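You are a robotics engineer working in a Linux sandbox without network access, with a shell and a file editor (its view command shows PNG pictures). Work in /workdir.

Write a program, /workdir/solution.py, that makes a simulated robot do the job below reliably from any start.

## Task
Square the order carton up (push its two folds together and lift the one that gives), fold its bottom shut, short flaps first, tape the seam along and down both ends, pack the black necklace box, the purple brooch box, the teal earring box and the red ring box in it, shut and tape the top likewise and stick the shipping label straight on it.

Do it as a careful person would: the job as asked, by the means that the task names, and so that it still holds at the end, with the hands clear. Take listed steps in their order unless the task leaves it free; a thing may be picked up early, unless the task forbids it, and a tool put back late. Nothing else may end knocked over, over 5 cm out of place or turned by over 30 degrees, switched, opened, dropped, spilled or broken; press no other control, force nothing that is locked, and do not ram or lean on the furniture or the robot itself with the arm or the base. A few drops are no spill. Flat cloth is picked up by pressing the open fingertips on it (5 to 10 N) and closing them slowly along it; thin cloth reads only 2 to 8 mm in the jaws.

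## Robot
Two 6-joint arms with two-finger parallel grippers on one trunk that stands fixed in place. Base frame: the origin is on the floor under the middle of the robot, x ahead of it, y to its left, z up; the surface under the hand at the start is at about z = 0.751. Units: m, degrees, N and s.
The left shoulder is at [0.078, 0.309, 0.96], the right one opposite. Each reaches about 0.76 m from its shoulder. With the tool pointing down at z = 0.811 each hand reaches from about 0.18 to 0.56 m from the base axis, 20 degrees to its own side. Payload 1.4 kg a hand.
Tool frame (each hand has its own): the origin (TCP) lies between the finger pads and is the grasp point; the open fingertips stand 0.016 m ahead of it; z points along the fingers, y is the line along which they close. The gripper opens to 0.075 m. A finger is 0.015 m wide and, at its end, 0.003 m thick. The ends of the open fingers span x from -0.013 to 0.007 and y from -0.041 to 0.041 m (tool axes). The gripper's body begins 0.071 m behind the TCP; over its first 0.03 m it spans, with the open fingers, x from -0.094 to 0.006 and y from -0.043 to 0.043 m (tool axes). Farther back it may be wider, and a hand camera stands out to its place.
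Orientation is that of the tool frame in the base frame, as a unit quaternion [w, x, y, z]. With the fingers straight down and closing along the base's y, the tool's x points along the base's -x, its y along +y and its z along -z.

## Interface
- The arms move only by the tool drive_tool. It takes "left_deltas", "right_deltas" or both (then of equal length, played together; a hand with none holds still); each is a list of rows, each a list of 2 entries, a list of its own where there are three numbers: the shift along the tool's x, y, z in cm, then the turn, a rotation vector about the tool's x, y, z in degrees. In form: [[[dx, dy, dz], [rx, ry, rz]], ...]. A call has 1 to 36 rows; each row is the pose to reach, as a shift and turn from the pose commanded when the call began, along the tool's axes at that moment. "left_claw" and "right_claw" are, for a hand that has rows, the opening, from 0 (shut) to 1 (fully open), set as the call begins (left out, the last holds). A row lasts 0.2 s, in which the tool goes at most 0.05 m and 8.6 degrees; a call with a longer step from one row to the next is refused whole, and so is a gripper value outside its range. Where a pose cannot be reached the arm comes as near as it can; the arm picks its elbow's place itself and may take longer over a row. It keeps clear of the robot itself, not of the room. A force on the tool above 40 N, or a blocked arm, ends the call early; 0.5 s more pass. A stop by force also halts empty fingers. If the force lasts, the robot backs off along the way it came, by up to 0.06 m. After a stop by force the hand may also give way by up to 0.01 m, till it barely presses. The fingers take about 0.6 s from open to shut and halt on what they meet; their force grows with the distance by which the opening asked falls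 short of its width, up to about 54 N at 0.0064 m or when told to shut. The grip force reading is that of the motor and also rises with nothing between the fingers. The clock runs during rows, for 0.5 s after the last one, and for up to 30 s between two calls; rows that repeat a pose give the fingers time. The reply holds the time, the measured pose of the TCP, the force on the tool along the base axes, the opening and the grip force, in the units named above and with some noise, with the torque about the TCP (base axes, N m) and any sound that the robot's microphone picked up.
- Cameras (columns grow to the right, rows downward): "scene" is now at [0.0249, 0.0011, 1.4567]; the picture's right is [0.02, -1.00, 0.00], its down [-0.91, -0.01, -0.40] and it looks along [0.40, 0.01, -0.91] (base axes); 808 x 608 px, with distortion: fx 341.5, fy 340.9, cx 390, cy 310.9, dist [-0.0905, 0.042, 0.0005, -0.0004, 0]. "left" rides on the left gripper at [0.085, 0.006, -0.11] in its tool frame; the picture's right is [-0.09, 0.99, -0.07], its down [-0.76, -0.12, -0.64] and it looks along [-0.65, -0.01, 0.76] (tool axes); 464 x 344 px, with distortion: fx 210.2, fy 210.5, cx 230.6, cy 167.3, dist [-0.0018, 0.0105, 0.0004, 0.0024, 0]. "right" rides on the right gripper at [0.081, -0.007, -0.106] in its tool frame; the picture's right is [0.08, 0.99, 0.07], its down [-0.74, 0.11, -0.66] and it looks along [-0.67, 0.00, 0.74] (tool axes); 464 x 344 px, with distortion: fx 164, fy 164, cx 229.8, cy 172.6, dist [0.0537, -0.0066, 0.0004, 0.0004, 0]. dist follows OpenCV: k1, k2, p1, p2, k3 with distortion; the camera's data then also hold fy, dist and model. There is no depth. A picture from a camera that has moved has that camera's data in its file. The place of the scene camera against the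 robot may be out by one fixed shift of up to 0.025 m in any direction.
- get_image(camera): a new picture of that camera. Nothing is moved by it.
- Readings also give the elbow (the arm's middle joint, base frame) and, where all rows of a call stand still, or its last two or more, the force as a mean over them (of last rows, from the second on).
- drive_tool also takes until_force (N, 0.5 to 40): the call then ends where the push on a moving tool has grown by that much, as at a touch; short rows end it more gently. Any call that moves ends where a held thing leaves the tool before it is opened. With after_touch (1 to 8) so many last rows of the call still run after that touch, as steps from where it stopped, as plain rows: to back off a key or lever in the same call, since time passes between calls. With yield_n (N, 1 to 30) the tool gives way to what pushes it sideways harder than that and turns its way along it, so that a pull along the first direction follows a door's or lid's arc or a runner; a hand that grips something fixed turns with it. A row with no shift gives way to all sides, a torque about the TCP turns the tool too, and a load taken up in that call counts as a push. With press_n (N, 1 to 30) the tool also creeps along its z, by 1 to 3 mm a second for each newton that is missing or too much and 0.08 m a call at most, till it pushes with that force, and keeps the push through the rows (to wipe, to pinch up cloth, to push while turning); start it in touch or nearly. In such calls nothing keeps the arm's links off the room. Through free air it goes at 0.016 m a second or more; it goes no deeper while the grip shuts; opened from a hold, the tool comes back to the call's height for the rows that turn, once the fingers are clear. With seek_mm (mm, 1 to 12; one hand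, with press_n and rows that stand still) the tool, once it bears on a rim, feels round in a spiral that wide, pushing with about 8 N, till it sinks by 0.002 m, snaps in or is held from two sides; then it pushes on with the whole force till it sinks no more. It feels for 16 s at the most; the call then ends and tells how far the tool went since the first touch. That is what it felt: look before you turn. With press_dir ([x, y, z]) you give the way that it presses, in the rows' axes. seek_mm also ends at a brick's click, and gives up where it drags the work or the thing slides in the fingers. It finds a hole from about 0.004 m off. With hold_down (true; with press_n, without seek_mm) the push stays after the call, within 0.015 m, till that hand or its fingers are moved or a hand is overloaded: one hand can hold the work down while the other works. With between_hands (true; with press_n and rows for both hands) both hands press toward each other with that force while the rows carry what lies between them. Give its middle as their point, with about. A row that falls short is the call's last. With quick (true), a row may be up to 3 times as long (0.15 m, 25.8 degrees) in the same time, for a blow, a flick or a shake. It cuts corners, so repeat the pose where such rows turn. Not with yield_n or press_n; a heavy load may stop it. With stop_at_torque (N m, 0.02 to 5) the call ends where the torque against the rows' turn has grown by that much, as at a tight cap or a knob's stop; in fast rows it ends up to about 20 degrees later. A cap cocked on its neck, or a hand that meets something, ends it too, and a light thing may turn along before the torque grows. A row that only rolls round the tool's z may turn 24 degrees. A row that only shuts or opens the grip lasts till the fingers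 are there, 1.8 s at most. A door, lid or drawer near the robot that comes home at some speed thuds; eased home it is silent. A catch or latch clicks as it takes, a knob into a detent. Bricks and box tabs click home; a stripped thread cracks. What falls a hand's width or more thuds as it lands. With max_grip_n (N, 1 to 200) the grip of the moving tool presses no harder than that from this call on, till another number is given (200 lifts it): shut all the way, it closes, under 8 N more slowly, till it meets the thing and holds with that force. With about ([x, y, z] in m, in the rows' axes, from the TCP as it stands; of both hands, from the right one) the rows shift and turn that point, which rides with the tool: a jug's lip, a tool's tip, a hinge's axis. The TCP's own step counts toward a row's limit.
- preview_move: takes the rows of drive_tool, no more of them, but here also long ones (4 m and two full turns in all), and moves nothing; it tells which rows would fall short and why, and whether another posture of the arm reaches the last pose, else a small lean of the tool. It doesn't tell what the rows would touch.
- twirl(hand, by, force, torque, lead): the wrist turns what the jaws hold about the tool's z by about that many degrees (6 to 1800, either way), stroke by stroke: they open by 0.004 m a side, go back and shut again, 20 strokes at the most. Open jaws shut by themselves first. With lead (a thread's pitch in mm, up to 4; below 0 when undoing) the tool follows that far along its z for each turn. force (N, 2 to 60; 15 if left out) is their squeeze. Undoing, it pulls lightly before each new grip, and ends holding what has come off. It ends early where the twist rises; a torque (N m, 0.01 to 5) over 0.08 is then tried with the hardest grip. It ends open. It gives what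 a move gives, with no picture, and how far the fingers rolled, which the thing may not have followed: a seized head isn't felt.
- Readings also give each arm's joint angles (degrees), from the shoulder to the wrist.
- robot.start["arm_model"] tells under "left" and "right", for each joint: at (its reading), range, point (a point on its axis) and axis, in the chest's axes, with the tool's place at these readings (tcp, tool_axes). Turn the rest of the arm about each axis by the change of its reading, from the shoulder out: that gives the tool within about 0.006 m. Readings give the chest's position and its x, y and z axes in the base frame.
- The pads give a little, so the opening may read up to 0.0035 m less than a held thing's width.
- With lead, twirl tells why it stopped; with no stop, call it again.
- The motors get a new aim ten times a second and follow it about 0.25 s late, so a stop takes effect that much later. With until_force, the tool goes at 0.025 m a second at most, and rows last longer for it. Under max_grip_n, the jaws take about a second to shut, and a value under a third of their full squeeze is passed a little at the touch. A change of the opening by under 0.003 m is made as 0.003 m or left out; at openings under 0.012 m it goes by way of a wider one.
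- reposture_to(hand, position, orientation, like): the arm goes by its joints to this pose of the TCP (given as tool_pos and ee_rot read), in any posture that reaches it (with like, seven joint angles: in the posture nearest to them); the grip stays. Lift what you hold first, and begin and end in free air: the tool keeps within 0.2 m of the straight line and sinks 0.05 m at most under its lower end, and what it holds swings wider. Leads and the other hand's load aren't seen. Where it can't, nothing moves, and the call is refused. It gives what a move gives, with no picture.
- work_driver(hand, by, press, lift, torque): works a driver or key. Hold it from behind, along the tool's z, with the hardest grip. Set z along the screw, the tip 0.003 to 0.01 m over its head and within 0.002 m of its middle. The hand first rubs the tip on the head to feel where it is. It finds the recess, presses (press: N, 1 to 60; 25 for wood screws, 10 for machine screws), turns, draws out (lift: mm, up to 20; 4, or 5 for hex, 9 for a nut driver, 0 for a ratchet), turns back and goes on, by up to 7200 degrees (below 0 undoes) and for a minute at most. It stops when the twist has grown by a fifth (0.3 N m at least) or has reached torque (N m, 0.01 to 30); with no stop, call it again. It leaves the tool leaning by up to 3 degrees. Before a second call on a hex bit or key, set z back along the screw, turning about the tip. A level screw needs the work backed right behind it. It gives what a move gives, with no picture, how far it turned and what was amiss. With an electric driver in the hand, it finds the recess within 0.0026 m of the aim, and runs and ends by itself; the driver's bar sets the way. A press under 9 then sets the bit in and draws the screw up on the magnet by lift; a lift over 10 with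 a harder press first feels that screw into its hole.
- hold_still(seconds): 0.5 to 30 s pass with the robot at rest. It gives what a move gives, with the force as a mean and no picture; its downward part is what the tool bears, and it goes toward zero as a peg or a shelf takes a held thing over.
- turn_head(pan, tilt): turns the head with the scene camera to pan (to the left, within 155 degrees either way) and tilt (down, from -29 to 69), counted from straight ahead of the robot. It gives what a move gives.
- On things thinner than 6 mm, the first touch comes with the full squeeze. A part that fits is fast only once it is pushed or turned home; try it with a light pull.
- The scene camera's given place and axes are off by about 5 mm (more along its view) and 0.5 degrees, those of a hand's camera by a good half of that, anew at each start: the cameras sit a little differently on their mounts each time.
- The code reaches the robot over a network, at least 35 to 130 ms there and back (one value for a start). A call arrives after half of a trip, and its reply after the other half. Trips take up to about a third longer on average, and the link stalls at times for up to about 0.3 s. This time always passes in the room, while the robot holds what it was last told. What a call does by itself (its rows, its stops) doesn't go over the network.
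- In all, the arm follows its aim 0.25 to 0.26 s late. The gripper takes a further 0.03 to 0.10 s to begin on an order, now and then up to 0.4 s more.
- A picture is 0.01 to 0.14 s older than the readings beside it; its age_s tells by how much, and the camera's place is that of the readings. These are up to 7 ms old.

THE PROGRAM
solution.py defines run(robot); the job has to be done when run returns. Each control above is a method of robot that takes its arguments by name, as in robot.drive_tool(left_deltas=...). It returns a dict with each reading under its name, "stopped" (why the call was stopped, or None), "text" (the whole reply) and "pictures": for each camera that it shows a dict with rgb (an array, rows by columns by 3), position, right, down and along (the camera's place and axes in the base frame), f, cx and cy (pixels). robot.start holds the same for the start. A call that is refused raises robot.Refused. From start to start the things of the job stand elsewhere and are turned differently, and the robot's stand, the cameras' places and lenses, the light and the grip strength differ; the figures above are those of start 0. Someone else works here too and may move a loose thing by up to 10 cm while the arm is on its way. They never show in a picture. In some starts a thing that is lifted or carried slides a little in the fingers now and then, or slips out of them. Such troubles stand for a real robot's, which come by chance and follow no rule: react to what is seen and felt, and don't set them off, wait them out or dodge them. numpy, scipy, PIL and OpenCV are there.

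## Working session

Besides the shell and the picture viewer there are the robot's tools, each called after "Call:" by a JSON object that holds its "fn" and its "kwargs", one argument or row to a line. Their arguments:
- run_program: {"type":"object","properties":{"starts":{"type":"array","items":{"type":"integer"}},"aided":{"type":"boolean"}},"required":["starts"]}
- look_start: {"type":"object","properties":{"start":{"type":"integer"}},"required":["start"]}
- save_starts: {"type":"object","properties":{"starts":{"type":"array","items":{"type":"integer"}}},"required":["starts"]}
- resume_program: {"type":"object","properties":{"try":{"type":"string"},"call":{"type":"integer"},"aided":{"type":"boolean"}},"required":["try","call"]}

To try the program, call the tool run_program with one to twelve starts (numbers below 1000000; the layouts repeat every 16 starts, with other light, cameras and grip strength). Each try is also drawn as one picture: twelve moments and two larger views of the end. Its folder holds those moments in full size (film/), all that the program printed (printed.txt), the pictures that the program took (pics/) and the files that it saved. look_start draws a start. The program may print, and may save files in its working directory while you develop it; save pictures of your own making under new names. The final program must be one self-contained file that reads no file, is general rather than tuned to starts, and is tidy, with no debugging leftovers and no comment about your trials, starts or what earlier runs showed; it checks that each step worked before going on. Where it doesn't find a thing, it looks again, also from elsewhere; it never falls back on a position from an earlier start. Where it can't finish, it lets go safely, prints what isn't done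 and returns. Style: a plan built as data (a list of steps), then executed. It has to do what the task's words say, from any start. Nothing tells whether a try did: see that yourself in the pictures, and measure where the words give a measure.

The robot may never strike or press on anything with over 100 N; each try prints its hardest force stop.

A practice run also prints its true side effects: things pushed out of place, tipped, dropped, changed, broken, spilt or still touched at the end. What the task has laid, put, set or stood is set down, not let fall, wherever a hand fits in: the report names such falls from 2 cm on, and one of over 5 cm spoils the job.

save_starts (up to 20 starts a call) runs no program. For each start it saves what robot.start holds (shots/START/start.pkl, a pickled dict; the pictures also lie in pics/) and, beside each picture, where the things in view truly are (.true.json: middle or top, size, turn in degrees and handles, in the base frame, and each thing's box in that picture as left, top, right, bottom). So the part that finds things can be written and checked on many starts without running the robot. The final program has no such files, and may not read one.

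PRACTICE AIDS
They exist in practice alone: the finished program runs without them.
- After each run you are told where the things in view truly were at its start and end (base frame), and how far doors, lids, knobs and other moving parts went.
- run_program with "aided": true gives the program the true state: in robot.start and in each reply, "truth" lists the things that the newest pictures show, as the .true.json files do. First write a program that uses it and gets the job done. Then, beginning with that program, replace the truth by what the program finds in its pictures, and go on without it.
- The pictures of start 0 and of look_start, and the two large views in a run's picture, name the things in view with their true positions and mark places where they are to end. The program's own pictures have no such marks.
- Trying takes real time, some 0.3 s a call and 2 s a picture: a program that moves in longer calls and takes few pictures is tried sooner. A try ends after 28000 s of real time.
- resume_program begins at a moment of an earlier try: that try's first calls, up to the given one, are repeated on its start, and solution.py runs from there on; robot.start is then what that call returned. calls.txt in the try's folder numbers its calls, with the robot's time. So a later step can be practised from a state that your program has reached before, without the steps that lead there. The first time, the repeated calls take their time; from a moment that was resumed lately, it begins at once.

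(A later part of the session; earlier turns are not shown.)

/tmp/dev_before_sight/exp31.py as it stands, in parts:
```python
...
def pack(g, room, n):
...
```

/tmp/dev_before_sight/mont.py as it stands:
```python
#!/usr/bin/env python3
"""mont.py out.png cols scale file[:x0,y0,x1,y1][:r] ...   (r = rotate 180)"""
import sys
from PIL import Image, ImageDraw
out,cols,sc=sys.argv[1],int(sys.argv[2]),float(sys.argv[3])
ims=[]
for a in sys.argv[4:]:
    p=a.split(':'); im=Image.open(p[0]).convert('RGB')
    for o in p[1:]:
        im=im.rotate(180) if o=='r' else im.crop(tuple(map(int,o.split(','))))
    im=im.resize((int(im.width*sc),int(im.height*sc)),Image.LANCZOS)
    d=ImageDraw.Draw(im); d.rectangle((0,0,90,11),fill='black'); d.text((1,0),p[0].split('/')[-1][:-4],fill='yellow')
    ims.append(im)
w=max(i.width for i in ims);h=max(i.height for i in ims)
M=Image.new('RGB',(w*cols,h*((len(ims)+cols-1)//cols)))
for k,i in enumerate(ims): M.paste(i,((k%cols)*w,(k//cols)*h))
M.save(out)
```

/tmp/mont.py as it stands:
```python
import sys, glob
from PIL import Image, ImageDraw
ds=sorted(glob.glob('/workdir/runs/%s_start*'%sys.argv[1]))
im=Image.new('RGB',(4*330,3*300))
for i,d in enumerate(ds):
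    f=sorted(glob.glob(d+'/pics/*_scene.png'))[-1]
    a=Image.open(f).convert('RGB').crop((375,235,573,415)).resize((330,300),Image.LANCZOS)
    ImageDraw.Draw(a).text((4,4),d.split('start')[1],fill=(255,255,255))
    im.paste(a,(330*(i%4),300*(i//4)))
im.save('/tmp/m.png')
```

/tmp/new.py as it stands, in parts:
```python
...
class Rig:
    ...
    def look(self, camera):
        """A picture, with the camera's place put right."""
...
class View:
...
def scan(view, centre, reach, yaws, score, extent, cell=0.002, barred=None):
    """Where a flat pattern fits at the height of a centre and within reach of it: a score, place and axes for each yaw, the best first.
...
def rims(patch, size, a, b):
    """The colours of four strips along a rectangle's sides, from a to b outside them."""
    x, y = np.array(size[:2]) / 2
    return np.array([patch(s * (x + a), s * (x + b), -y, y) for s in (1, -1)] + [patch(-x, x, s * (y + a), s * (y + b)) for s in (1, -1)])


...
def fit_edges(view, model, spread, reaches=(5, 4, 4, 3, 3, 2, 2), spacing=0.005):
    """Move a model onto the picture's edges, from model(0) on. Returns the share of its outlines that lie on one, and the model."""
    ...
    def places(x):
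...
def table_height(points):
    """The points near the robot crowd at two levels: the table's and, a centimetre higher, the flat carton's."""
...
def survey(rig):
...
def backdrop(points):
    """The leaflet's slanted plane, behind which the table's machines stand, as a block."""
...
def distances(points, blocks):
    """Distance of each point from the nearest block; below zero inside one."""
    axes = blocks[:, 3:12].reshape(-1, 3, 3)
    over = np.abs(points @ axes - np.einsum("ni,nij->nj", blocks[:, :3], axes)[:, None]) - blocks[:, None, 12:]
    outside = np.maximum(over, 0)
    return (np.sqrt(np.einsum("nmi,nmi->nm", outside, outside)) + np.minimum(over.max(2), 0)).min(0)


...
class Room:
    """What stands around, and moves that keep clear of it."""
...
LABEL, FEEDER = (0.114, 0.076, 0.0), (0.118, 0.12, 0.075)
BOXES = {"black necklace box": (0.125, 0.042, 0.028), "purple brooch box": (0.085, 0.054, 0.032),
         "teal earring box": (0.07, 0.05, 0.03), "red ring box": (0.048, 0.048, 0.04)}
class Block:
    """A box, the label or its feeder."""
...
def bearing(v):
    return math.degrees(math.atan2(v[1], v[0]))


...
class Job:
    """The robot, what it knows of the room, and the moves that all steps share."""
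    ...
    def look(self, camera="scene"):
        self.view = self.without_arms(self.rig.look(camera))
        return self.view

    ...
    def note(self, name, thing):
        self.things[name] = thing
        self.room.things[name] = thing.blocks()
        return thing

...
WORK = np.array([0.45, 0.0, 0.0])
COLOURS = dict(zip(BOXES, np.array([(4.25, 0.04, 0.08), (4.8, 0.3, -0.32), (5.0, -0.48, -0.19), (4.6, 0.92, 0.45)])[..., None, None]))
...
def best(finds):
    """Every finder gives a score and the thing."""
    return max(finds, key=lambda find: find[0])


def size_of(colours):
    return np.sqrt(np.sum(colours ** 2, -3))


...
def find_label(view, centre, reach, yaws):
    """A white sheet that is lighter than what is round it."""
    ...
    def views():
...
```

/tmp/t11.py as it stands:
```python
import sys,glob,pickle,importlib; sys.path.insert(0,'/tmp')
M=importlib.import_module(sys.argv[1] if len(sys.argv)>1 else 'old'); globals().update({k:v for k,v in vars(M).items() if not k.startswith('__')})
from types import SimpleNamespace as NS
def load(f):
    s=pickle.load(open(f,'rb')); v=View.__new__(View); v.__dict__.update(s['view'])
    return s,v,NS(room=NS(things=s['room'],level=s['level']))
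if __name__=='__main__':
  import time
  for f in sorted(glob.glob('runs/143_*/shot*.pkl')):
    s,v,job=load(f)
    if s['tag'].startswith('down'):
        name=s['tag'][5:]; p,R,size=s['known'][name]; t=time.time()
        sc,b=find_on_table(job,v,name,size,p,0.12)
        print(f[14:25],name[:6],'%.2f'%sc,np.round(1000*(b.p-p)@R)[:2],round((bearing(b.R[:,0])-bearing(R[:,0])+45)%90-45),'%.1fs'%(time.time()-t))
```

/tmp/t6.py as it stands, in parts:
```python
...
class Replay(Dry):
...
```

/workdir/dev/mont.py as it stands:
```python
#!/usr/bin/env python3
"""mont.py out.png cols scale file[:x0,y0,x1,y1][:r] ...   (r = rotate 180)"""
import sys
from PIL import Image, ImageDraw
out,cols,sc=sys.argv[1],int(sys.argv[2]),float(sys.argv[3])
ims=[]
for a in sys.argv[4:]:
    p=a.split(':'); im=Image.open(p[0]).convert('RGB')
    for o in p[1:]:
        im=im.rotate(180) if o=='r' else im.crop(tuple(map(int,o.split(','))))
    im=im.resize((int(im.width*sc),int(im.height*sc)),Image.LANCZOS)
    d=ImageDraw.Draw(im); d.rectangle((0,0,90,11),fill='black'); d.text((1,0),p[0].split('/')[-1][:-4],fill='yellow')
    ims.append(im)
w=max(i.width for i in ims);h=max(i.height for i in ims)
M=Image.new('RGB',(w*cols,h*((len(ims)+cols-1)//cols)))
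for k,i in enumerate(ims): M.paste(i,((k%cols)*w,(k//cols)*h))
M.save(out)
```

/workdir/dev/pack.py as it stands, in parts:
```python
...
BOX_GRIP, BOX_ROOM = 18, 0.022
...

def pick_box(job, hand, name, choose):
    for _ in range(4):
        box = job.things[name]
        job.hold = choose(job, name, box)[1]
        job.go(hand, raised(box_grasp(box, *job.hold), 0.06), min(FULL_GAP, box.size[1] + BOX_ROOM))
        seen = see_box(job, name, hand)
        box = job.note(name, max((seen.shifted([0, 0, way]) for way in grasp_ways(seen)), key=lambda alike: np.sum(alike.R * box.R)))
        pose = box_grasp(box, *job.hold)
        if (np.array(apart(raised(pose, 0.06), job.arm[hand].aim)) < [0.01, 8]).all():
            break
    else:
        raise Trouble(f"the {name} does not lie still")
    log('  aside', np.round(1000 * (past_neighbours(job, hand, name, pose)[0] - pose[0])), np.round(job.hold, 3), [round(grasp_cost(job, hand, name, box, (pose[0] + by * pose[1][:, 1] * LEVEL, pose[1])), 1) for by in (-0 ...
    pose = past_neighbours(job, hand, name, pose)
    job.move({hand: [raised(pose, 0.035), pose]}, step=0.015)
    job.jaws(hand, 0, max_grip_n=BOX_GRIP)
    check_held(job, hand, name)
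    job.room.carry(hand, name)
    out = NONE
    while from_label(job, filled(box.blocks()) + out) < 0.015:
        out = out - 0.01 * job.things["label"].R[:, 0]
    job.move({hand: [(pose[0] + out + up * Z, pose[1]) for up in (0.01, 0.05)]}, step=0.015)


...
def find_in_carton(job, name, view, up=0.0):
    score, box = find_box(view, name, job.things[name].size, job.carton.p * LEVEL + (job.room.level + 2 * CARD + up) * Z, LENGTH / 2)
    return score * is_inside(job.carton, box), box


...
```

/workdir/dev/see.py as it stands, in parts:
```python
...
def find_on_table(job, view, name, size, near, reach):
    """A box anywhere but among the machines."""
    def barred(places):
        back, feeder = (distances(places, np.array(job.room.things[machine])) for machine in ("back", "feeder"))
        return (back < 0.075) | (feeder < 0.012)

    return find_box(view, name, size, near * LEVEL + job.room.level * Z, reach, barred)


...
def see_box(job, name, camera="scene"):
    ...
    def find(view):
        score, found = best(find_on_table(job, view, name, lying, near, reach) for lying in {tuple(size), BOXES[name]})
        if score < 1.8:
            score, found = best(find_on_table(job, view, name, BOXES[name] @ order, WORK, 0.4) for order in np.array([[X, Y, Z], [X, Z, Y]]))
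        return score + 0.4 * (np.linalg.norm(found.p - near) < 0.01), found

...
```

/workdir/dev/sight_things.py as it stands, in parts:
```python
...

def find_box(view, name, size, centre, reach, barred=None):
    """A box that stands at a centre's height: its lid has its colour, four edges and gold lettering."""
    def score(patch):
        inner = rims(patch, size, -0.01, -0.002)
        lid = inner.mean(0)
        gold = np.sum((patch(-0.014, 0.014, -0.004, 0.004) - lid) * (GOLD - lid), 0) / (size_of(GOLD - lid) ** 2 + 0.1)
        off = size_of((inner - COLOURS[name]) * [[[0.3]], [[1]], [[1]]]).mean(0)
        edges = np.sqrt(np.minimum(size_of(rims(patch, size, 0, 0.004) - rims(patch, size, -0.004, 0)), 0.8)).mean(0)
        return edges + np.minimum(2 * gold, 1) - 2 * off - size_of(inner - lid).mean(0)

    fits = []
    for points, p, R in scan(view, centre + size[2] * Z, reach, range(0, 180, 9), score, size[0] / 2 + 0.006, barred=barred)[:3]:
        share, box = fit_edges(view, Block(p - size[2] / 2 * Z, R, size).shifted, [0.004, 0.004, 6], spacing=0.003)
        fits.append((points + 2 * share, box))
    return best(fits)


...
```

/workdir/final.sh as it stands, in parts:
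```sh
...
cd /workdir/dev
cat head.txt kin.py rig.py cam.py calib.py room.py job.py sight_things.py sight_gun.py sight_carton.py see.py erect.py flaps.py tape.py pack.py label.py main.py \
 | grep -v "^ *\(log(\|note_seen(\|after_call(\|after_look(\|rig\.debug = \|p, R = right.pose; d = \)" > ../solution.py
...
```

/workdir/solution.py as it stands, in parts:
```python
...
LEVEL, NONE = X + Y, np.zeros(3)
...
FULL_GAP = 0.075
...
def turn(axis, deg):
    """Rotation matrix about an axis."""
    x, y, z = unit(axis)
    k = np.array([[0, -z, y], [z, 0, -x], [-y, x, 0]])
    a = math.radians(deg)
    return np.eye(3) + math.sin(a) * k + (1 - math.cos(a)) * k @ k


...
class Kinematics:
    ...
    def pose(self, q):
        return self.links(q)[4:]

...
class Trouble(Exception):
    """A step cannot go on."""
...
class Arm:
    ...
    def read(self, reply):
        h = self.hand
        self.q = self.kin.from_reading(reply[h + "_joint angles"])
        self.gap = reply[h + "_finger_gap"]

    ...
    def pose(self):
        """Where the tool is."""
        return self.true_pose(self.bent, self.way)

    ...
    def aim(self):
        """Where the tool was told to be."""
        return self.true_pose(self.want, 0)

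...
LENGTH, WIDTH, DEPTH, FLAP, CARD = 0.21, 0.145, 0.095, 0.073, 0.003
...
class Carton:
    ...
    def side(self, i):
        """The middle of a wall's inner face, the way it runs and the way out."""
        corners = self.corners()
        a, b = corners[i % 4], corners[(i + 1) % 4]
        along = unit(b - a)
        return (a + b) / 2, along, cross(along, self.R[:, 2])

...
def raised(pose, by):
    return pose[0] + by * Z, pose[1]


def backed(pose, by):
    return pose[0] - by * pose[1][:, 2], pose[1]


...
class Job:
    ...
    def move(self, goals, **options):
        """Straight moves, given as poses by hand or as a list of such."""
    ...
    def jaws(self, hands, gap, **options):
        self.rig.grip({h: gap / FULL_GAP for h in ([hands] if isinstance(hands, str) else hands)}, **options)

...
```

View /tmp/m3.png

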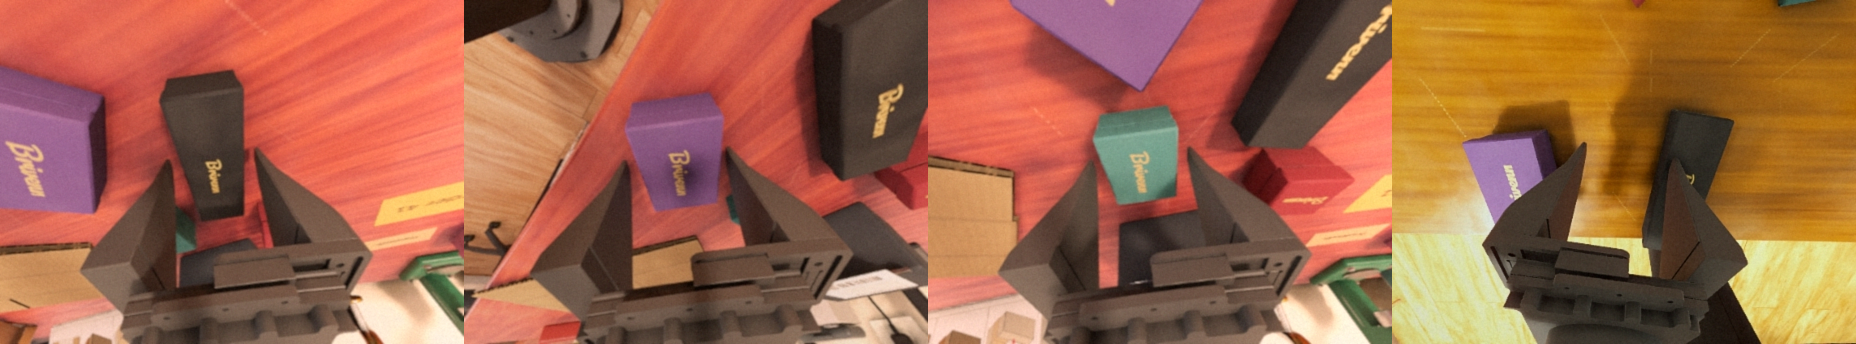

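```bash
cd /workdir && python3 - <<'E'
s=open('dev/inject143.txt').read()
s=s.replace('''hand = "left" if job.things[name].p[1] > 0.03 else "right"''','''hand = "left"''')
s=s.replace('''rolled = max(((p - 0.015 * Z, turn(axis, a) @ R) for a in (58, -58)), key=job.arm[hand].margin)
            job.move({hand: rolled})
            job.jaws(hand, FULL_GAP, max_grip_n=200)''','''rolled = max(((p * LEVEL + (job.room.level + 0.04) * Z, turn(axis, a) @ R) for a in (76, -76)), key=job.arm[hand].margin)
            job.move({hand: [raised(rolled, 0.05), rolled]})
            job.jaws(hand, job.arm[hand].gap + 0.012, max_grip_n=200)''')
s=s.replace('backed(rolled, 0.04), (p + 0.04 * Z, R)]})','backed(rolled, 0.03), raised(backed(rolled, 0.03), 0.06), (p + 0.04 * Z, R)]}, step=0.01)')
open('dev/inject144.txt','w').write(s)
E
cat dev/final_139.txt dev/inject144.txt > solution.py
```

```text
(no output)
```

Call:
{"fn": "run_program", "kwargs": {
  "starts": [7001,7019,7065,7122],
  "aided": true
}}

```text
start 7001: the program ran to its end; ended at 150 s after 122 calls; force stops 0; side effects: none; picture: runs/144_start7001/film.png
truly, at the start (base frame, m): black necklace box middle [0.378, 0.259, 0.759], turned -107.0 degrees; order carton inside top [0.454, -0.065, 0.82], turned -124.0 degrees; purple brooch box middle [0.32, 0.173, 0.761], turned -134.0 degrees; teal earring box middle [0.445, 0.169, 0.76], turned -94.0 degrees; red ring box middle [0.499, 0.29, 0.765], turned -102.0 degrees; shipping label middle [0.582, 0.181, 0.82], turned -88.0 degrees; order carton back bottom flap middle [0.339, -0.162, 0.755], turned to 0.0 degrees (shut 90.0, open 0.0); order carton front bottom flap middle [0.419, -0.041, 0.746], turned to 0.0 degrees (shut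 90.0, open 0.0); order carton back wall middle [0.409, -0.209, 0.755], turned to 178.0 degrees (shut 90.0, open 0.0); order carton left bottom flap middle [0.44, -0.016, 0.752], turned to 0.0 degrees (shut 90.0, open 0.0); label feeder middle [0.608, 0.182, 0.782], turned -88.0 degrees; order carton left wall middle [0.507, -0.061, 0.752], turned to 2.0 degrees (shut 90.0, open 0.0); order carton back top flap middle [0.479, -0.255, 0.755], turned to 0.0 degrees (shut 90.0, open 0.0); order carton front top flap middle [0.559, -0.135, 0.746], turned to 0.0 degrees (shut 90.0, open 0.0); order carton left top flap middle [0.575, -0.106, 0.752], turned to 0.0 degrees (shut 90.0, open 0.0); order slip middle [0.583, 0.473, 0.745], turned -90.0 degrees
truly, at the end (base frame, m): order carton middle [0.489, -0.088, 0.746], turned -124.0 degrees; black necklace box middle [0.398, 0.277, 0.759], turned -119.0 degrees; order carton inside top [0.454, -0.065, 0.82], turned -124.0 degrees; purple brooch box middle [0.309, 0.159, 0.761], turned -140.0 degrees; teal earring box middle [0.429, 0.123, 0.76], turned -96.0 degrees; red ring box middle [0.496, 0.29, 0.765], turned -103.0 degrees; shipping label middle [0.582, 0.181, 0.82], turned -88.0 degrees; order slip middle [0.583, 0.473, 0.745], turned -90.0 degrees; flower brooch middle [0.577, 0.583, 0.749], turned -180.0 degrees; order carton right top flap middle [0.458, -0.28, 0.749], turned to -0.0 degrees (shut 90.0, open 0.0); order carton right wall middle [0.391, -0.236, 0.749], turned to 2.0 degrees (shut 90.0, open 0.0); red tape gun middle [0.548, -0.391, 0.774], turned 27.0 degrees; order carton back top flap middle [0.479, -0.255, 0.755], turned to 0.0 degrees (shut 90.0, open 0.0); order carton back wall middle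 [0.409, -0.209, 0.755], turned to 178.0 degrees (shut 90.0, open 0.0); label feeder middle [0.608, 0.182, 0.782], turned -88.0 degrees
truly, parts that move: order carton back bottom flap turns from 90 (shut) to 0 (open) degrees: 0 at the start, 0 to 0 on the way, 0 at the end; order carton front bottom flap turns from 90 (shut) to 0 (open) degrees: 0 at the start, 0 to 0 on the way, 0 at the end; order carton back wall turns from 90 (shut) to 0 (open) degrees: 178 at the start, 178 to 178 on the way, 178 at the end; order carton left bottom flap turns from 90 (shut) to 0 (open) degrees: 0 at the start, 0 to 0 on the way, 0 at the end; order carton left wall turns from 90 (shut) to 0 (open) degrees: 2 at the start, 2 to 2 on the way, 2 at the end; order carton back top flap turns from 90 (shut) to 0 (open) degrees: 0 at the start, 0 to 0 on the way, 0 at the end; order carton front top flap turns from 90 (shut) to 0 (open) degrees: 0 at the start, 0 to 0 on the way, 0 at the end; order carton left top flap turns from 90 (shut) to 0 (open) degrees: 0 at the start, 0 to 0 on the way, 0 at the end
  lag black necklace box left [-0.7  0.6 -0.3] [-0.3  0.7 -0.1]
  lag purple brooch box left [-4.   0.3 -0.4] [-3.7  0.6 -0.5]
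tipping purple brooch box a move was stopped (out of reach)
  lag teal earring box left [-1.6  0.6 -1.4] [-1.2  0.8 -1.4]
  lag red ring box left [-0.1  0.9 -1.8] [ 0.4  0.1 -1.8]
tipping red ring box a joint of the left arm would pass its end
The order is packed, taped and labelled.

start 7019: the program ran to its end; ended at 148 s after 111 calls; force stops 0; side effects: none; picture: runs/144_start7019/film.png
truly, at the start (base frame, m): black necklace box middle [0.503, 0.251, 0.767], turned 124.0 degrees; order carton inside top [0.503, -0.051, 0.829], turned -135.0 degrees; purple brooch box middle [0.437, 0.131, 0.769], turned 19.0 degrees; teal earring box middle [0.532, 0.101, 0.768], turned -110.0 degrees; red ring box middle [0.6, 0.167, 0.773], turned -106.0 degrees; shipping label middle [0.689, 0.095, 0.828], turned -95.0 degrees; order carton back bottom flap middle [0.371, -0.123, 0.763], turned to 0.0 degrees (shut 90.0, open 0.0); order carton back wall middle [0.431, -0.183, 0.763], turned to 178.0 degrees (shut 90.0, open 0.0); order carton front bottom flap middle [0.474, -0.021, 0.755], turned to 0.0 degrees (shut 90.0, open 0.0); order carton left bottom flap middle [0.499, 0.0, 0.761], turned to 0.0 degrees (shut 90.0, open 0.0); order carton back top flap middle [0.49, -0.242, 0.763], turned to 0.0 degrees (shut 90.0, open 0.0); order carton left wall middle [0.556, -0.057, 0.761], turned to 2.0 degrees (shut 90.0, open 0.0); order carton front top flap middle [0.593, -0.14, 0.755], turned to 0.0 degrees (shut 90.0, open 0.0); order carton left top flap middle [0.613, -0.114, 0.761], turned to 0.0 degrees (shut 90.0, open 0.0)
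truly, at the end (base frame, m): black necklace box middle [0.525, 0.224, 0.767], turned 128.0 degrees; order carton inside top [0.503, -0.051, 0.829], turned -135.0 degrees; purple brooch box middle [0.442, 0.136, 0.78], turned -163.0 degrees; teal earring box middle [0.518, 0.106, 0.778], turned -85.0 degrees; red ring box middle [0.644, 0.201, 0.773], turned -80.0 degrees; shipping label middle [0.689, 0.095, 0.828], turned -95.0 degrees; red tape gun middle [0.549, -0.452, 0.782], turned 15.0 degrees; order carton right top flap middle [0.465, -0.263, 0.757], turned to -0.0 degrees (shut 90.0, open 0.0); order carton right wall middle [0.407, -0.206, 0.757], turned to 2.0 degrees (shut 90.0, open 0.0); order carton back top flap middle [0.49, -0.242, 0.763], turned to 0.0 degrees (shut 90.0, open 0.0)
truly, parts that move: order carton back bottom flap turns from 90 (shut) to 0 (open) degrees: 0 at the start, 0 to 0 on the way, 0 at the end; order carton back wall turns from 90 (shut) to 0 (open) degrees: 178 at the start, 178 to 178 on the way, 178 at the end; order carton front bottom flap turns from 90 (shut) to 0 (open) degrees: 0 at the start, 0 to 0 on the way, -0 at the end; order carton left bottom flap turns from 90 (shut) to 0 (open) degrees: 0 at the start, 0 to 0.4 on the way, 0.4 at the end; order carton back top flap turns from 90 (shut) to 0 (open) degrees: 0 at the start, 0 to 0 on the way, 0 at the end; order carton left wall turns from 90 (shut) to 0 (open) degrees: 2 at the start, 2 to 2 on the way, 2 at the end; order carton front top flap turns from 90 (shut) to 0 (open) degrees: 0 at the start, 0 to 0 on the way, 0 at the end; order carton left top flap turns from 90 (shut) to 0 (open) degrees: 0 at the start, 0 to 0 on the way, 0 at the end
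  lag black necklace box left [ 0.3 -0.3  0.6] [ 0.1 -0.4  0.3]
  lag purple brooch box left [-1.8  0.2 -0.2] [-1.7  0.   0. ]
tipping purple brooch box a move was stopped (out of reach)
  lag teal earring box left [-1.9 -0.4  0.7] [-2.1 -0.9  0.5]
  lag red ring box left [-1.8  0.5 -3.5] [-1.5  0.  -3.2]
The order is packed, taped and labelled.

start 7065: the program ran to its end; ended at 152 s after 122 calls; force stops 0; side effects: none; picture: runs/144_start7065/film.png
truly, at the start (base frame, m): black necklace box middle [0.378, 0.26, 0.759], turned -107.0 degrees; order carton inside top [0.454, -0.064, 0.82], turned -124.0 degrees; purple brooch box middle [0.32, 0.173, 0.761], turned -134.0 degrees; teal earring box middle [0.445, 0.169, 0.76], turned -94.0 degrees; red ring box middle [0.498, 0.29, 0.765], turned -102.0 degrees; shipping label middle [0.582, 0.181, 0.82], turned -88.0 degrees; order carton back bottom flap middle [0.339, -0.162, 0.755], turned to 0.0 degrees (shut 90.0, open 0.0); order carton right bottom flap middle [0.324, -0.191, 0.749], turned to -0.0 degrees (shut 90.0, open 0.0); order carton front bottom flap middle [0.419, -0.041, 0.746], turned to 0.0 degrees (shut 90.0, open 0.0); order carton left bottom flap middle [0.44, -0.016, 0.752], turned to 0.0 degrees (shut 90.0, open 0.0); label feeder middle [0.608, 0.182, 0.782], turned -88.0 degrees; order carton back wall middle [0.409, -0.208, 0.755], turned to 178.0 degrees (shut 90.0, open 0.0); order carton left wall middle [0.507, -0.061, 0.752], turned to 2.0 degrees (shut 90.0, open 0.0); order carton back top flap middle [0.479, -0.255, 0.755], turned to 0.0 degrees (shut 90.0, open 0.0); order carton front top flap middle [0.559, -0.134, 0.746], turned to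 0.0 degrees (shut 90.0, open 0.0); order carton left top flap middle [0.575, -0.105, 0.752], turned to 0.0 degrees (shut 90.0, open 0.0)
truly, at the end (base frame, m): black necklace box middle [0.378, 0.274, 0.759], turned -111.0 degrees; order carton inside top [0.454, -0.064, 0.82], turned -124.0 degrees; purple brooch box middle [0.31, 0.162, 0.761], turned -137.0 degrees; teal earring box middle [0.452, 0.134, 0.76], turned -83.0 degrees; red ring box middle [0.499, 0.292, 0.765], turned -98.0 degrees; shipping label middle [0.582, 0.181, 0.82], turned -88.0 degrees; order slip middle [0.583, 0.474, 0.745], turned -90.0 degrees; flower brooch middle [0.577, 0.584, 0.749], turned -180.0 degrees; order carton right wall middle [0.391, -0.236, 0.749], turned to 2.0 degrees (shut 90.0, open 0.0); order carton right top flap middle [0.458, -0.28, 0.749], turned to -0.0 degrees (shut 90.0, open 0.0); red tape gun middle [0.548, -0.391, 0.774], turned 27.0 degrees; order carton back wall middle [0.409, -0.208, 0.755], turned to 178.0 degrees (shut 90.0, open 0.0); order carton back top flap middle [0.479, -0.255, 0.755], turned to 0.0 degrees (shut 90.0, open 0.0); label feeder middle [0.608, 0.182, 0.782], turned -88.0 degrees; order carton back bottom flap middle [0.339, -0.162, 0.755], turned to 0.0 degrees (shut 90.0, open 0.0)
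truly, parts that move: order carton back bottom flap turns from 90 (shut) to 0 (open) degrees: 0 at the start, 0 to 0 on the way, 0 at the end; order carton right bottom flap turns from 90 (shut) to 0 (open) degrees: -0 at the start, -0 to -0 on the way, -0 at the end; order carton front bottom flap turns from 90 (shut) to 0 (open) degrees: 0 at the start, 0 to 0 on the way, 0 at the end; order carton left bottom flap turns from 90 (shut) to 0 (open) degrees: 0 at the start, 0 to 0 on the way, 0 at the end; order carton back wall turns from 90 (shut) to 0 (open) degrees: 178 at the start, 178 to 178 on the way, 178 at the end; order carton left wall turns from 90 (shut) to 0 (open) degrees: 2 at the start, 2 to 2 on the way, 2 at the end; order carton back top flap turns from 90 (shut) to 0 (open) degrees: 0 at the start, 0 to 0 on the way, 0 at the end; order carton front top flap turns from 90 (shut) to 0 (open) degrees: 0 at the start, 0 to 0 on the way, 0 at the end
  lag black necklace box left [ 0.4 -1.4 -2.1] [-0.  -1.3 -2.6]
  lag purple brooch box left [ 0.1 -2.8  1.6] [ 0.2 -2.6  1.4]
tipping purple brooch box a move was stopped (out of reach)
  lag teal earring box left [ 0.   0.4 -0.2] [ 0.5  0.1 -0.3]
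  lag red ring box left [-3.  -1.6 -1.3] [-3.  -1.7 -1.6]
tipping red ring box a joint of the left arm would pass its end
The order is packed, taped and labelled.

start 7122: the program ran to its end; ended at 144 s after 107 calls; force stops 0; side effects: none; picture: runs/144_start7122/film.png
truly, at the start (base frame, m): order carton middle [0.402, -0.263, 0.756], turned -14.0 degrees; black necklace box middle [0.342, 0.07, 0.769], turned -110.0 degrees; order carton inside top [0.392, -0.304, 0.83], turned -14.0 degrees; purple brooch box middle [0.332, -0.029, 0.771], turned 73.0 degrees; teal earring box middle [0.425, -0.071, 0.77], turned -86.0 degrees; red ring box middle [0.472, 0.055, 0.775], turned -76.0 degrees; shipping label middle [0.575, -0.05, 0.83], turned -101.0 degrees; order carton left bottom flap middle [0.351, -0.333, 0.762], turned to 0.0 degrees (shut 90.0, open 0.0); order carton left wall middle [0.37, -0.255, 0.762], turned to 2.0 degrees (shut 90.0, open 0.0); order carton front bottom flap middle [0.381, -0.345, 0.756], turned to 0.0 degrees (shut 90.0, open 0.0); order carton left top flap middle [0.389, -0.177, 0.762], turned to 0.0 degrees (shut 90.0, open 0.0); order carton front top flap middle [0.422, -0.181, 0.756], turned to 0.0 degrees (shut 90.0, open 0.0); flower brooch middle [0.557, 0.351, 0.76], turned 176.0 degrees; bead bracelet middle [0.583, 0.449, 0.761]; order slip middle [0.557, 0.229, 0.755], turned -62.0 degrees; order carton back bottom flap middle [0.522, -0.379, 0.765], turned to 0.0 degrees (shut 90.0, open 0.0)
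truly, at the end (base frame, m): order carton middle [0.402, -0.263, 0.757], turned -14.0 degrees; black necklace box middle [0.299, 0.065, 0.769], turned -114.0 degrees; order carton inside top [0.392, -0.304, 0.831], turned -14.0 degrees; purple brooch box middle [0.319, -0.077, 0.771], turned 69.0 degrees; teal earring box middle [0.442, -0.111, 0.772], turned -78.0 degrees; red ring box middle [0.527, 0.088, 0.775], turned -88.0 degrees; shipping label middle [0.575, -0.05, 0.83], turned -101.0 degrees; red tape gun middle [0.427, -0.609, 0.784], turned 11.0 degrees; order carton left bottom flap middle [0.351, -0.333, 0.762], turned to 0.0 degrees (shut 90.0, open 0.0); order carton front bottom flap middle [0.381, -0.345, 0.756], turned to 0.0 degrees (shut 90.0, open 0.0); flower brooch middle [0.557, 0.351, 0.76], turned 176.0 degrees; bead bracelet middle [0.583, 0.449, 0.761]; order carton left wall middle [0.37, -0.255, 0.762], turned to 2.0 degrees (shut 90.0, open 0.0); order carton back bottom flap middle [0.522, -0.379, 0.765], turned to 0.0 degrees (shut 90.0, open 0.0); order slip middle [0.557, 0.229, 0.755], turned -62.0 degrees; order carton back wall middle [0.542, -0.298, 0.765], turned to 178.0 degrees (shut 90.0, open 0.0)
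truly, parts that move: order carton left bottom flap turns from 90 (shut) to 0 (open) degrees: 0 at the start, 0 to 0 on the way, 0 at the end; order carton left wall turns from 90 (shut) to 0 (open) degrees: 2 at the start, 2 to 2 on the way, 2 at the end; order carton front bottom flap turns from 90 (shut) to 0 (open) degrees: 0 at the start, 0 to 0 on the way, 0 at the end; order carton left top flap turns from 90 (shut) to 0 (open) degrees: 0 at the start, 0 to 0 on the way, 0 at the end; order carton front top flap turns from 90 (shut) to 0 (open) degrees: 0 at the start, 0 to 0 on the way, -0 at the end; order carton back bottom flap turns from 90 (shut) to 0 (open) degrees: 0 at the start, 0 to 0 on the way, 0 at the end; order carton back top flap turns from 90 (shut) to 0 (open) degrees: 0 at the start, 0 to 0 on the way, 0 at the end; order carton back wall turns from 90 (shut) to 0 (open) degrees: 178 at the start, 178 to 178 on the way, 178 at the end
  lag black necklace box left [-1.5 -1.4  1.5] [-1.7 -1.5  1.3]
  lag purple brooch box left [-0.6 -2.  13. ] [-0.6 -1.6 12.5]
  lag teal earring box left [-2.   1.9 -1.5] [-1.9  1.9 -2.1]
  lag red ring box left [-1.4 -1.3 -1.2] [-1.3 -1.1 -1.5]
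The order is packed, taped and labelled.
```

```bash
cd /workdir && cp dev/final_139.txt solution.py && python3 dev/mont.py /tmp/m2.png 4 1.4 $(for d in runs/144_*; do echo $(ls $d/pics/*scene.png | tail -1):150,180,480,460; done)
```

```text
(no output)
```

View /tmp/m2.png

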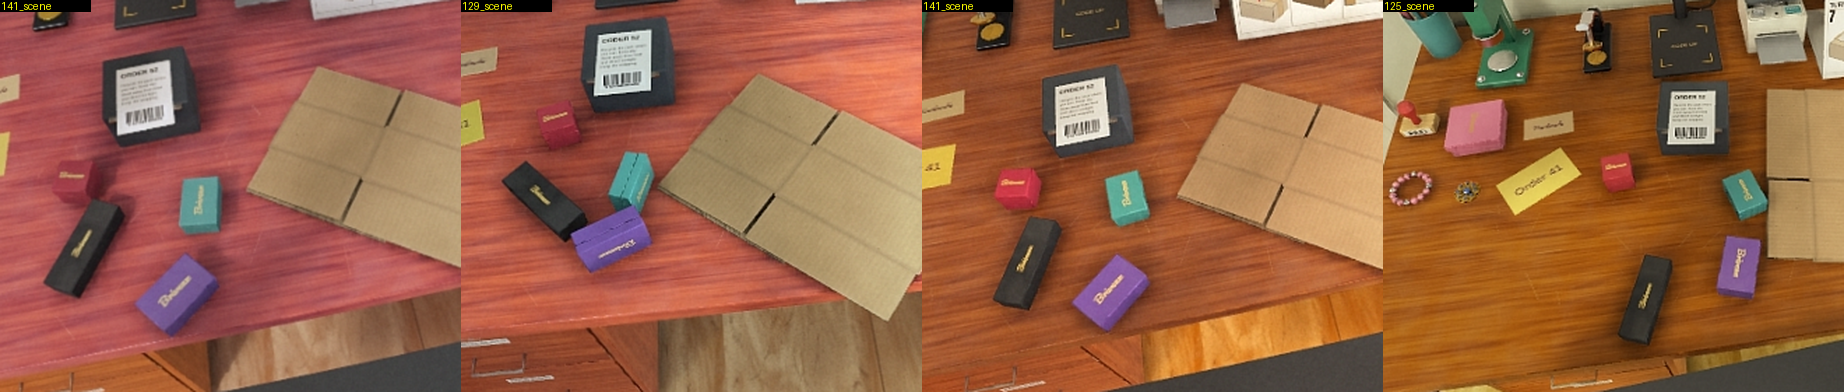

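Call:
{"fn": "save_starts", "kwargs": {
  "starts": [7001,7019,7036,7055,7065,7083,7100,7119,7122,7143,7157,6007]
}}

```text
shots/7001: start.pkl, pics/000_scene.true.json, pics/000_right.true.json, pics/000_left.true.json
shots/7019: start.pkl, pics/000_scene.true.json, pics/000_right.true.json, pics/000_left.true.json
shots/7036: start.pkl, pics/000_scene.true.json, pics/000_right.true.json, pics/000_left.true.json
shots/7055: start.pkl, pics/000_scene.true.json, pics/000_right.true.json, pics/000_left.true.json
shots/7065: start.pkl, pics/000_scene.true.json, pics/000_right.true.json, pics/000_left.true.json
shots/7083: start.pkl, pics/000_scene.true.json, pics/000_right.true.json, pics/000_left.true.json
shots/7100: start.pkl, pics/000_scene.true.json, pics/000_right.true.json, pics/000_left.true.json
shots/7119: start.pkl, pics/000_scene.true.json, pics/000_right.true.json, pics/000_left.true.json
shots/7122: start.pkl, pics/000_scene.true.json, pics/000_right.true.json, pics/000_left.true.json
shots/7143: start.pkl, pics/000_scene.true.json, pics/000_right.true.json, pics/000_left.true.json
shots/7157: start.pkl, pics/000_scene.true.json, pics/000_right.true.json, pics/000_left.true.json
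shots/6007: start.pkl, pics/000_scene.true.json, pics/000_right.true.json, pics/000_left.true.json
```

```bash
cd /workdir && nproc && cat > /tmp/t12.py <<'E'
import sys; sys.path.insert(0,'/tmp')
from t6 import *
from multiprocessing import Pool
def make(a):
    d,files=a
    robot=Replay(d); job=Job(robot); views,points=survey(job.rig)
    job.room=room=Room(job.rig,table_height(points)); room.things["back"]=[backdrop(points)]
    s,label=find_label(views[-1], WORK + [0.12, 0.06, job.room.level + FEEDER[2]], 0.28, range(-54, 55, 6)); job.note('label',label)
    job.note("feeder", Block(label.p + label.R @ [0.026, 0, -FEEDER[2] / 2], label.R, FEEDER))
    for f in files:
        robot.files=[f]; cam=f.split('_')[-1][:-4]; v=job.look(cam) if cam!='scene' else job.rig.look(cam)
        pickle.dump(dict(tag='',view={k: getattr(v,k) for k in ("rgb","p","R","f","c","dist","free","camera")},level=room.level,room={k:np.array(x) for k,x in room.things.items()}),open('/tmp/set/%s_%s.pkl'%(d[-4:],f.split('/')[-1][:-4]),'wb'))
jobs=[(d,sorted(glob.glob(d+'/pics/*scene.png'))[-1:]) for d in sorted(glob.glob('runs/140_*')) if '7178' not in d]
d='runs/140_start7178'; jobs.append((d,[d+'/pics/'+n+'.png' for n in ('281_scene','323_scene','288_left','292_right','303_left')]))
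Pool(4).map(make,jobs)
E
mkdir -p /tmp/set; time python3 /tmp/t12.py; ls /tmp/set | tr '\n' ' '; ls runs/139_start6007/pics | grep png | awk -F_ '$1>255 && $1<380' | grep -v scene | tr '\n' ' '
```

```text
2
7001_527_scene.pkl 7019_551_scene.pkl 7036_530_scene.pkl 7055_538_scene.pkl 7065_525_scene.pkl 7083_536_scene.pkl 7100_683_scene.pkl 7119_513_scene.pkl 7122_559_scene.pkl 7143_512_scene.pkl 7157_542_scene.pkl 7178_281_scene.pkl 7178_288_left.pkl 7178_292_right.pkl 7178_303_left.pkl 7178_323_scene.pkl 258_right.png 275_right.png 289_left.png 302_right.png 307_left.png 318_right.png 328_right.png 333_left.png 344_right.png 358_right.png 363_left.png 374_right.png 
real	0m54.659s
user	1m43.577s
sys	0m2.473s
```

```bash
cd /workdir && cat > /tmp/t13.py <<'E'
import sys; sys.path.insert(0,'/tmp'); sys.argv=sys.argv[:1]
from t11 import *
import t11; M=t11.M
def tipped(view, name, size, centre, reach, barred=None):
    def score(patch):
        inner = rims(patch, size, -0.01, -0.002)
        lid = inner.mean(0)
        off = size_of((inner - COLOURS[name]) * [[[0.3]], [[1]], [[1]]]).mean(0)
        edges = np.sqrt(np.minimum(size_of(rims(patch, size, 0, 0.004) - rims(patch, size, -0.004, 0)), 0.8)).mean(0)
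        return edges - 2 * off - size_of(inner - lid).mean(0)
    fits = []
    for points, p, R in scan(view, centre + size[2] * Z, reach, range(0, 180, 9), score, size[0] / 2 + 0.006, barred=barred)[:3]:
        wall = size[2] * (p - view.p) * LEVEL / (view.p - p)[2]
        for k in (0,0.5,1):
            share, box = fit_edges(view, Block(p + k*wall - size[2] / 2 * Z, R, size).shifted, [0.004, 0.004, 6], spacing=0.003)
            fits.append((points + 2 * share, box, points, share, k))
    return best(fits)
def go(job,v,name,near,reach):
    def barred(places):
        back, feeder = (distances(places, np.array(job.room.things[machine])) for machine in ("back", "feeder"))
        return (back < 0.075) | (feeder < 0.012) | (places[:,0]<0.24)
    s,b,pts,sh,k=tipped(v,name,BOXES[name]@np.array([X,Z,Y]),near*LEVEL+job.room.level*Z,reach,barred)
    return '%.2f (%.2f %.2f k%.1f) %s %d'%(s,pts,sh,k,b.p[:2].round(3),bearing(b.R[:,0]))
N=list(BOXES)
if __name__=='__main__':
  for f in sorted(glob.glob('/tmp/set/7178*')):
    s,v,job=load(f); print(f[9:],go(job,v,N[0],WORK,0.4),'|',go(job,v,N[0],np.array([0.363,0.091,0]),0.12))
  for f in sorted(glob.glob('runs/144_start7019/shot*'))[-4:]:
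    s,v,job=load(f); print(f[14:],v.camera,*(go(job,v,n,WORK,0.4)+' |' for n in N[1:3]))
  for f in sorted(glob.glob('/tmp/set/*'))[:11]:
    s,v,job=load(f); print(f[9:13],*(go(job,v,n,WORK,0.4)+' |' for n in (N[0],N[3])))
E
time python3 /tmp/t13.py
```

```text
7178_281_scene.pkl 1.94 (0.38 0.78 k0.0) [0.362 0.091] 170 | 1.93 (0.37 0.78 k0.5) [0.362 0.091] 169
7178_288_left.pkl 1.89 (0.53 0.68 k0.0) [0.359 0.09 ] 169 | 1.89 (0.53 0.68 k0.0) [0.359 0.09 ] 169
7178_292_right.pkl 2.46 (0.56 0.95 k0.5) [0.359 0.094] 169 | 2.47 (0.57 0.95 k0.5) [0.359 0.094] 169
7178_303_left.pkl 1.86 (0.54 0.66 k0.0) [0.358 0.09 ] 169 | 1.87 (0.55 0.66 k0.5) [0.358 0.09 ] 169
7178_323_scene.pkl 1.96 (0.38 0.79 k0.0) [0.362 0.091] 170 | 1.94 (0.37 0.79 k0.0) [0.362 0.091] 170
7019/shot09.pkl left 2.09 (0.58 0.75 k0.0) [0.438 0.136] 107 | 2.36 (0.55 0.90 k0.0) [0.513 0.106] 156 |
7019/shot10.pkl right 1.78 (0.42 0.68 k0.0) [0.436 0.137] 106 | 1.96 (0.41 0.77 k0.0) [0.512 0.106] 155 |
7019/shot11.pkl left 2.45 (0.51 0.97 k1.0) [0.438 0.136] 107 | 2.55 (0.64 0.96 k0.0) [0.515 0.105] 156 |
7019/shot12.pkl scene 1.99 (0.38 0.80 k1.0) [0.438 0.136] 107 | 1.85 (0.43 0.71 k0.0) [0.513 0.105] 158 |
7001 0.59 (-0.23 0.41 k0.0) [ 0.485 -0.24 ] 136 | 0.71 (0.04 0.34 k0.0) [ 0.588 -0.362] 100 |
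7019 1.26 (0.15 0.56 k0.5) [0.816 0.093] 86 | 0.34 (-0.27 0.31 k1.0) [0.632 0.151] 83 |
7036 0.68 (-0.22 0.45 k0.0) [ 0.267 -0.281] 94 | 0.81 (-0.21 0.51 k0.0) [ 0.471 -0.38 ] 52 |
7055 0.82 (-0.15 0.48 k0.5) [ 0.257 -0.285] 96 | -0.06 (-0.58 0.26 k0.5) [ 0.237 -0.177] 95 |
7065 0.61 (-0.20 0.41 k0.0) [ 0.498 -0.241] 134 | 0.78 (0.03 0.37 k0.0) [ 0.58  -0.382] 52 |
7083 1.24 (0.08 0.58 k0.5) [0.816 0.092] 86 | 0.34 (-0.84 0.59 k0.0) [0.671 0.176] 14 |
7100 0.83 (-0.20 0.52 k0.0) [ 0.267 -0.303] 94 | 0.13 (-0.41 0.27 k0.0) [ 0.245 -0.128] 94 |
7119 0.75 (-0.27 0.51 k0.5) [ 0.257 -0.305] 94 | 0.74 (-0.13 0.43 k0.0) [ 0.574 -0.38 ] 51 |
7122 0.71 (-0.24 0.47 k0.0) [ 0.483 -0.233] 131 | 0.22 (-0.54 0.38 k1.0) [0.662 0.315] 0 |
7143 0.77 (-0.33 0.55 k1.0) [0.556 0.081] 94 | 0.06 (-0.93 0.50 k0.0) [0.561 0.169] 103 |
7157 0.67 (-0.23 0.45 k0.0) [ 0.493 -0.232] 132 | 0.52 (-0.44 0.48 k0.0) [0.268 0.174] 90 |
real	1m19.755s
user	2m21.852s
sys	0m7.906s
```

```bash
cd /workdir && python3 - <<'E'
def sub(f,*pairs):
    s=open('dev/'+f).read()
    for a,b in pairs:
        assert s.count(a)==1,(f,a)
        s=s.replace(a,b)
    open('dev/'+f,'w').write(s)
sub('sight_things.py',
('''def find_box(view, name, size, centre, reach, barred=None):
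    """A box that stands at a centre's height: its lid has its colour, four edges and gold lettering."""
''','''def measures(name):
    """A box's size when it stands upright, and when it lies on its side."""
    length, width, height = BOXES[name]
    return (length, width, height), (length, height, width)


def find_box(view, name, size, centre, reach, barred=None):
    """A box that stands at a centre's height: its top has its colour, four edges and gold lettering.

    On its side it has no lettering on top, and the wall that faces the camera may pass for a part of the top.
    """
'''),
('return edges + np.minimum(2 * gold, 1) - 2','return edges + (np.minimum(2 * gold, 1) if upright else 0.2) - 2'),
('''    fits = []
    for points, p, R in scan(view, centre + size''','''    upright, fits = size[2] == BOXES[name][2], []
    for points, p, R in scan(view, centre + size'''),
('''        share, box = fit_edges(view, Block(p - size[2] / 2 * Z, R, size).shifted, [0.004, 0.004, 6], spacing=0.003)
        fits.append((points + 2 * share, box))
''','''        wall = size[2] * (p - view.p) * LEVEL / (view.p - p)[2]
        for top in [p] if upright else [p, p + wall / 2, p + wall]:
            share, box = fit_edges(view, Block(top - size[2] / 2 * Z, R, size).shifted, [0.004, 0.004, 6], spacing=0.003)
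            fits.append((points + 2 * share, box))
'''))
sub('see.py',
('"""A box anywhere but among the machines."""','"""A box anywhere but among the machines or off the table\'s front edge."""'),
('return (back < 0.075) | (feeder < 0.012)','return (back < 0.075) | (feeder < 0.012) | (places[:, 0] < 0.22)'),
('best(find_on_table(job, view, name, BOXES[name] @ order, WORK, 0.4) for order in np.array([[X, Y, Z], [X, Z, Y]]))','best(find_on_table(job, view, name, lying, WORK, 0.4) for lying in measures(name))'))
sub('pack.py',
('''def pick_box(job, hand, name, choose):''','''def check_astride(job, hand, name):
    """Before the jaws shut, the hand should be all the way down and its camera should not show the box elsewhere."""
    box, arm, trouble = job.things[name], job.arm[hand], f"the fingers have not come down beside the {name}"
    score, seen = find_on_table(job, job.look(hand), name, box.size, box.p, 0.12)
    slack = 0.015 * (1 + job.troubles.count(trouble))
    if arm.pose[0][2] - arm.aim[0][2] > 0.6 * slack or (score > 1.8 and np.linalg.norm(seen.p - box.p) > slack):
        job.move({hand: raised(arm.aim, 0.05)}, step=0.015)
        raise Trouble(trouble)


def pick_box(job, hand, name, choose):'''),
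('''    job.jaws(hand, 0, max_grip_n=BOX_GRIP)
''','''    check_astride(job, hand, name)
    job.jaws(hand, 0, max_grip_n=BOX_GRIP)
'''),
('''    score, box = find_box(view, name, job.things[name].size, job.carton.p * LEVEL + (job.room.level + 2 * CARD + up) * Z, LENGTH / 2)
''','''    floor = job.carton.p * LEVEL + (job.room.level + 2 * CARD + up) * Z
    score, box = best(find_box(view, name, size, floor, LENGTH / 2) for size in measures(name))
'''))
E
./final.sh; cp solution.py dev/final_145.txt; grep -n "class Block" -A14 solution.py; cp dev/final_139.txt solution.py
```

```text
undefined set()
unused set() set()
2783 lines; longest 148
966:class Block:
967-    """A box, the label or its feeder."""
968-
969-    def __init__(self, p, R, size):
970-        self.p, self.R, self.size = np.array(p, float), R, np.array(size)
971-
972-    def shifted(self, x):
973-        return Block(self.p + [x[0], x[1], 0], turn(Z, x[2]) @ self.R, self.size)
974-
975-    def blocks(self):
976-        return np.array([block(self.p, self.R, self.size)])
977-
978-
979-class Carton:
980-    """The carton's place and shape.
```

```bash
cd /workdir && python3 - <<'E'
s=open('dev/pack.py').read()
a='score, seen = find_on_table(job, job.look(hand), name, box.size, box.p, 0.12)'
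assert a in s
open('dev/pack.py','w').write(s.replace(a,'score, seen = find_box(job.look(hand), name, box.size, box.p - box.size[2] / 2 * Z, 0.12)'))
E
./final.sh; cp solution.py dev/final_145.txt; cat >> solution.py <<'E'


_astride = check_astride


def check_astride(job, hand, name):
    if job.troubles or name[0] in "tr":
        _astride(job, hand, name)
E
```

```text
undefined set()
unused set() set()
2783 lines; longest 148
```

Call:
{"fn": "run_program", "kwargs": {
  "starts": [7178],
  "aided": true
}}

```text
start 7178: the program ran to its end; ended at 900 s after 500 calls; force stops 0; side effects: none; picture: runs/146_start7178/film.png
truly, at the start (base frame, m): order carton middle [0.531, -0.232, 0.758], turned -111.0 degrees; black necklace box middle [0.4, 0.118, 0.77], turned 75.0 degrees; order carton inside top [0.492, -0.217, 0.832], turned -111.0 degrees; purple brooch box middle [0.342, -0.016, 0.772], turned 149.0 degrees; teal earring box middle [0.52, -0.013, 0.771], turned -88.0 degrees; red ring box middle [0.525, 0.101, 0.776], turned -51.0 degrees; shipping label middle [0.628, -0.027, 0.831], turned -96.0 degrees; order carton back bottom flap middle [0.399, -0.336, 0.766], turned to 0.0 degrees (shut 90.0, open 0.0); order carton front bottom flap middle [0.452, -0.201, 0.758], turned to 0.0 degrees (shut 90.0, open 0.0); order carton left bottom flap middle [0.468, -0.172, 0.764], turned to 0.0 degrees (shut 90.0, open 0.0); order carton back wall middle [0.478, -0.367, 0.766], turned to 178.0 degrees (shut 90.0, open 0.0); order carton left wall middle [0.543, -0.202, 0.764], turned to 2.0 degrees (shut 90.0, open 0.0); order carton back top flap middle [0.556, -0.398, 0.766], turned to 0.0 degrees (shut 90.0, open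 0.0); order carton front top flap middle [0.609, -0.263, 0.758], turned to 0.0 degrees (shut 90.0, open 0.0); order carton left top flap middle [0.618, -0.232, 0.764], turned to 0.0 degrees (shut 90.0, open 0.0); flower brooch middle [0.639, 0.374, 0.761], turned 174.0 degrees
truly, at the end (base frame, m): order carton middle [0.407, -0.266, 0.805], turned 133.0 degrees; red ring box middle [0.494, -0.275, 0.782], turned 43.0 degrees; shipping label middle [0.437, -0.231, 0.854], turned -137.0 degrees; order carton front top flap middle [0.434, -0.241, 0.852], turned to 90.3 degrees (shut 90.0, open 0.0); red tape gun middle [0.499, -0.564, 0.785], turned -5.0 degrees; order carton left top flap middle [0.506, -0.265, 0.849], turned to 90.0 degrees (shut 90.0, open 0.0); order carton left wall middle [0.532, -0.291, 0.805], turned to 87.3 degrees (shut 90.0, open 0.0); order carton right top flap middle [0.413, -0.161, 0.849], turned to 90.0 degrees (shut 90.0, open 0.0); flower brooch middle [0.639, 0.374, 0.761], turned 174.0 degrees; order carton back top flap middle [0.484, -0.185, 0.852], turned to 90.3 degrees (shut 90.0, open 0.0); bead bracelet middle [0.67, 0.471, 0.762]; order carton right wall middle [0.387, -0.135, 0.805], turned to 87.3 degrees (shut 90.0, open 0.0); order slip middle [0.635, 0.253, 0.756], turned -50.0 degrees
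truly, parts that move: order carton back bottom flap turns from 90 (shut) to 0 (open) degrees: 0 at the start, -6.4 to 90.3 on the way, 90 at the end; order carton front bottom flap turns from 90 (shut) to 0 (open) degrees: 0 at the start, -3.2 to 90.4 on the way, 90.1 at the end; order carton left bottom flap turns from 90 (shut) to 0 (open) degrees: 0 at the start, 0 to 164.3 on the way, 89.8 at the end; order carton back wall turns from 90 (shut) to 0 (open) degrees: 178 at the start, 45 to 178 on the way, 92.7 at the end; order carton left wall turns from 90 (shut) to 0 (open) degrees: 2 at the start, 2 to 135 on the way, 87.3 at the end; order carton back top flap turns from 90 (shut) to 0 (open) degrees: 0 at the start, -1.9 to 90.3 on the way, 90.3 at the end; order carton front top flap turns from 90 (shut) to 0 (open) degrees: 0 at the start, -0.3 to 90.3 on the way, 90.3 at the end; order carton left top flap turns from 90 (shut) to 0 (open) degrees: 0 at the start, 0 to 128.5 on the way, 90 at the end
The order is packed, taped and labelled.
```

```bash
cd /workdir && cp dev/final_139.txt solution.py; d=$(ls -d runs/*_start7178 | tail -1); echo $d; python3 dev/mont.py /tmp/m1.png 5 0.75 $(ls $d/pics/*right.png | awk -F'pics/' '$2+0>270' | head -15)
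```

```text
runs/146_start7178
```

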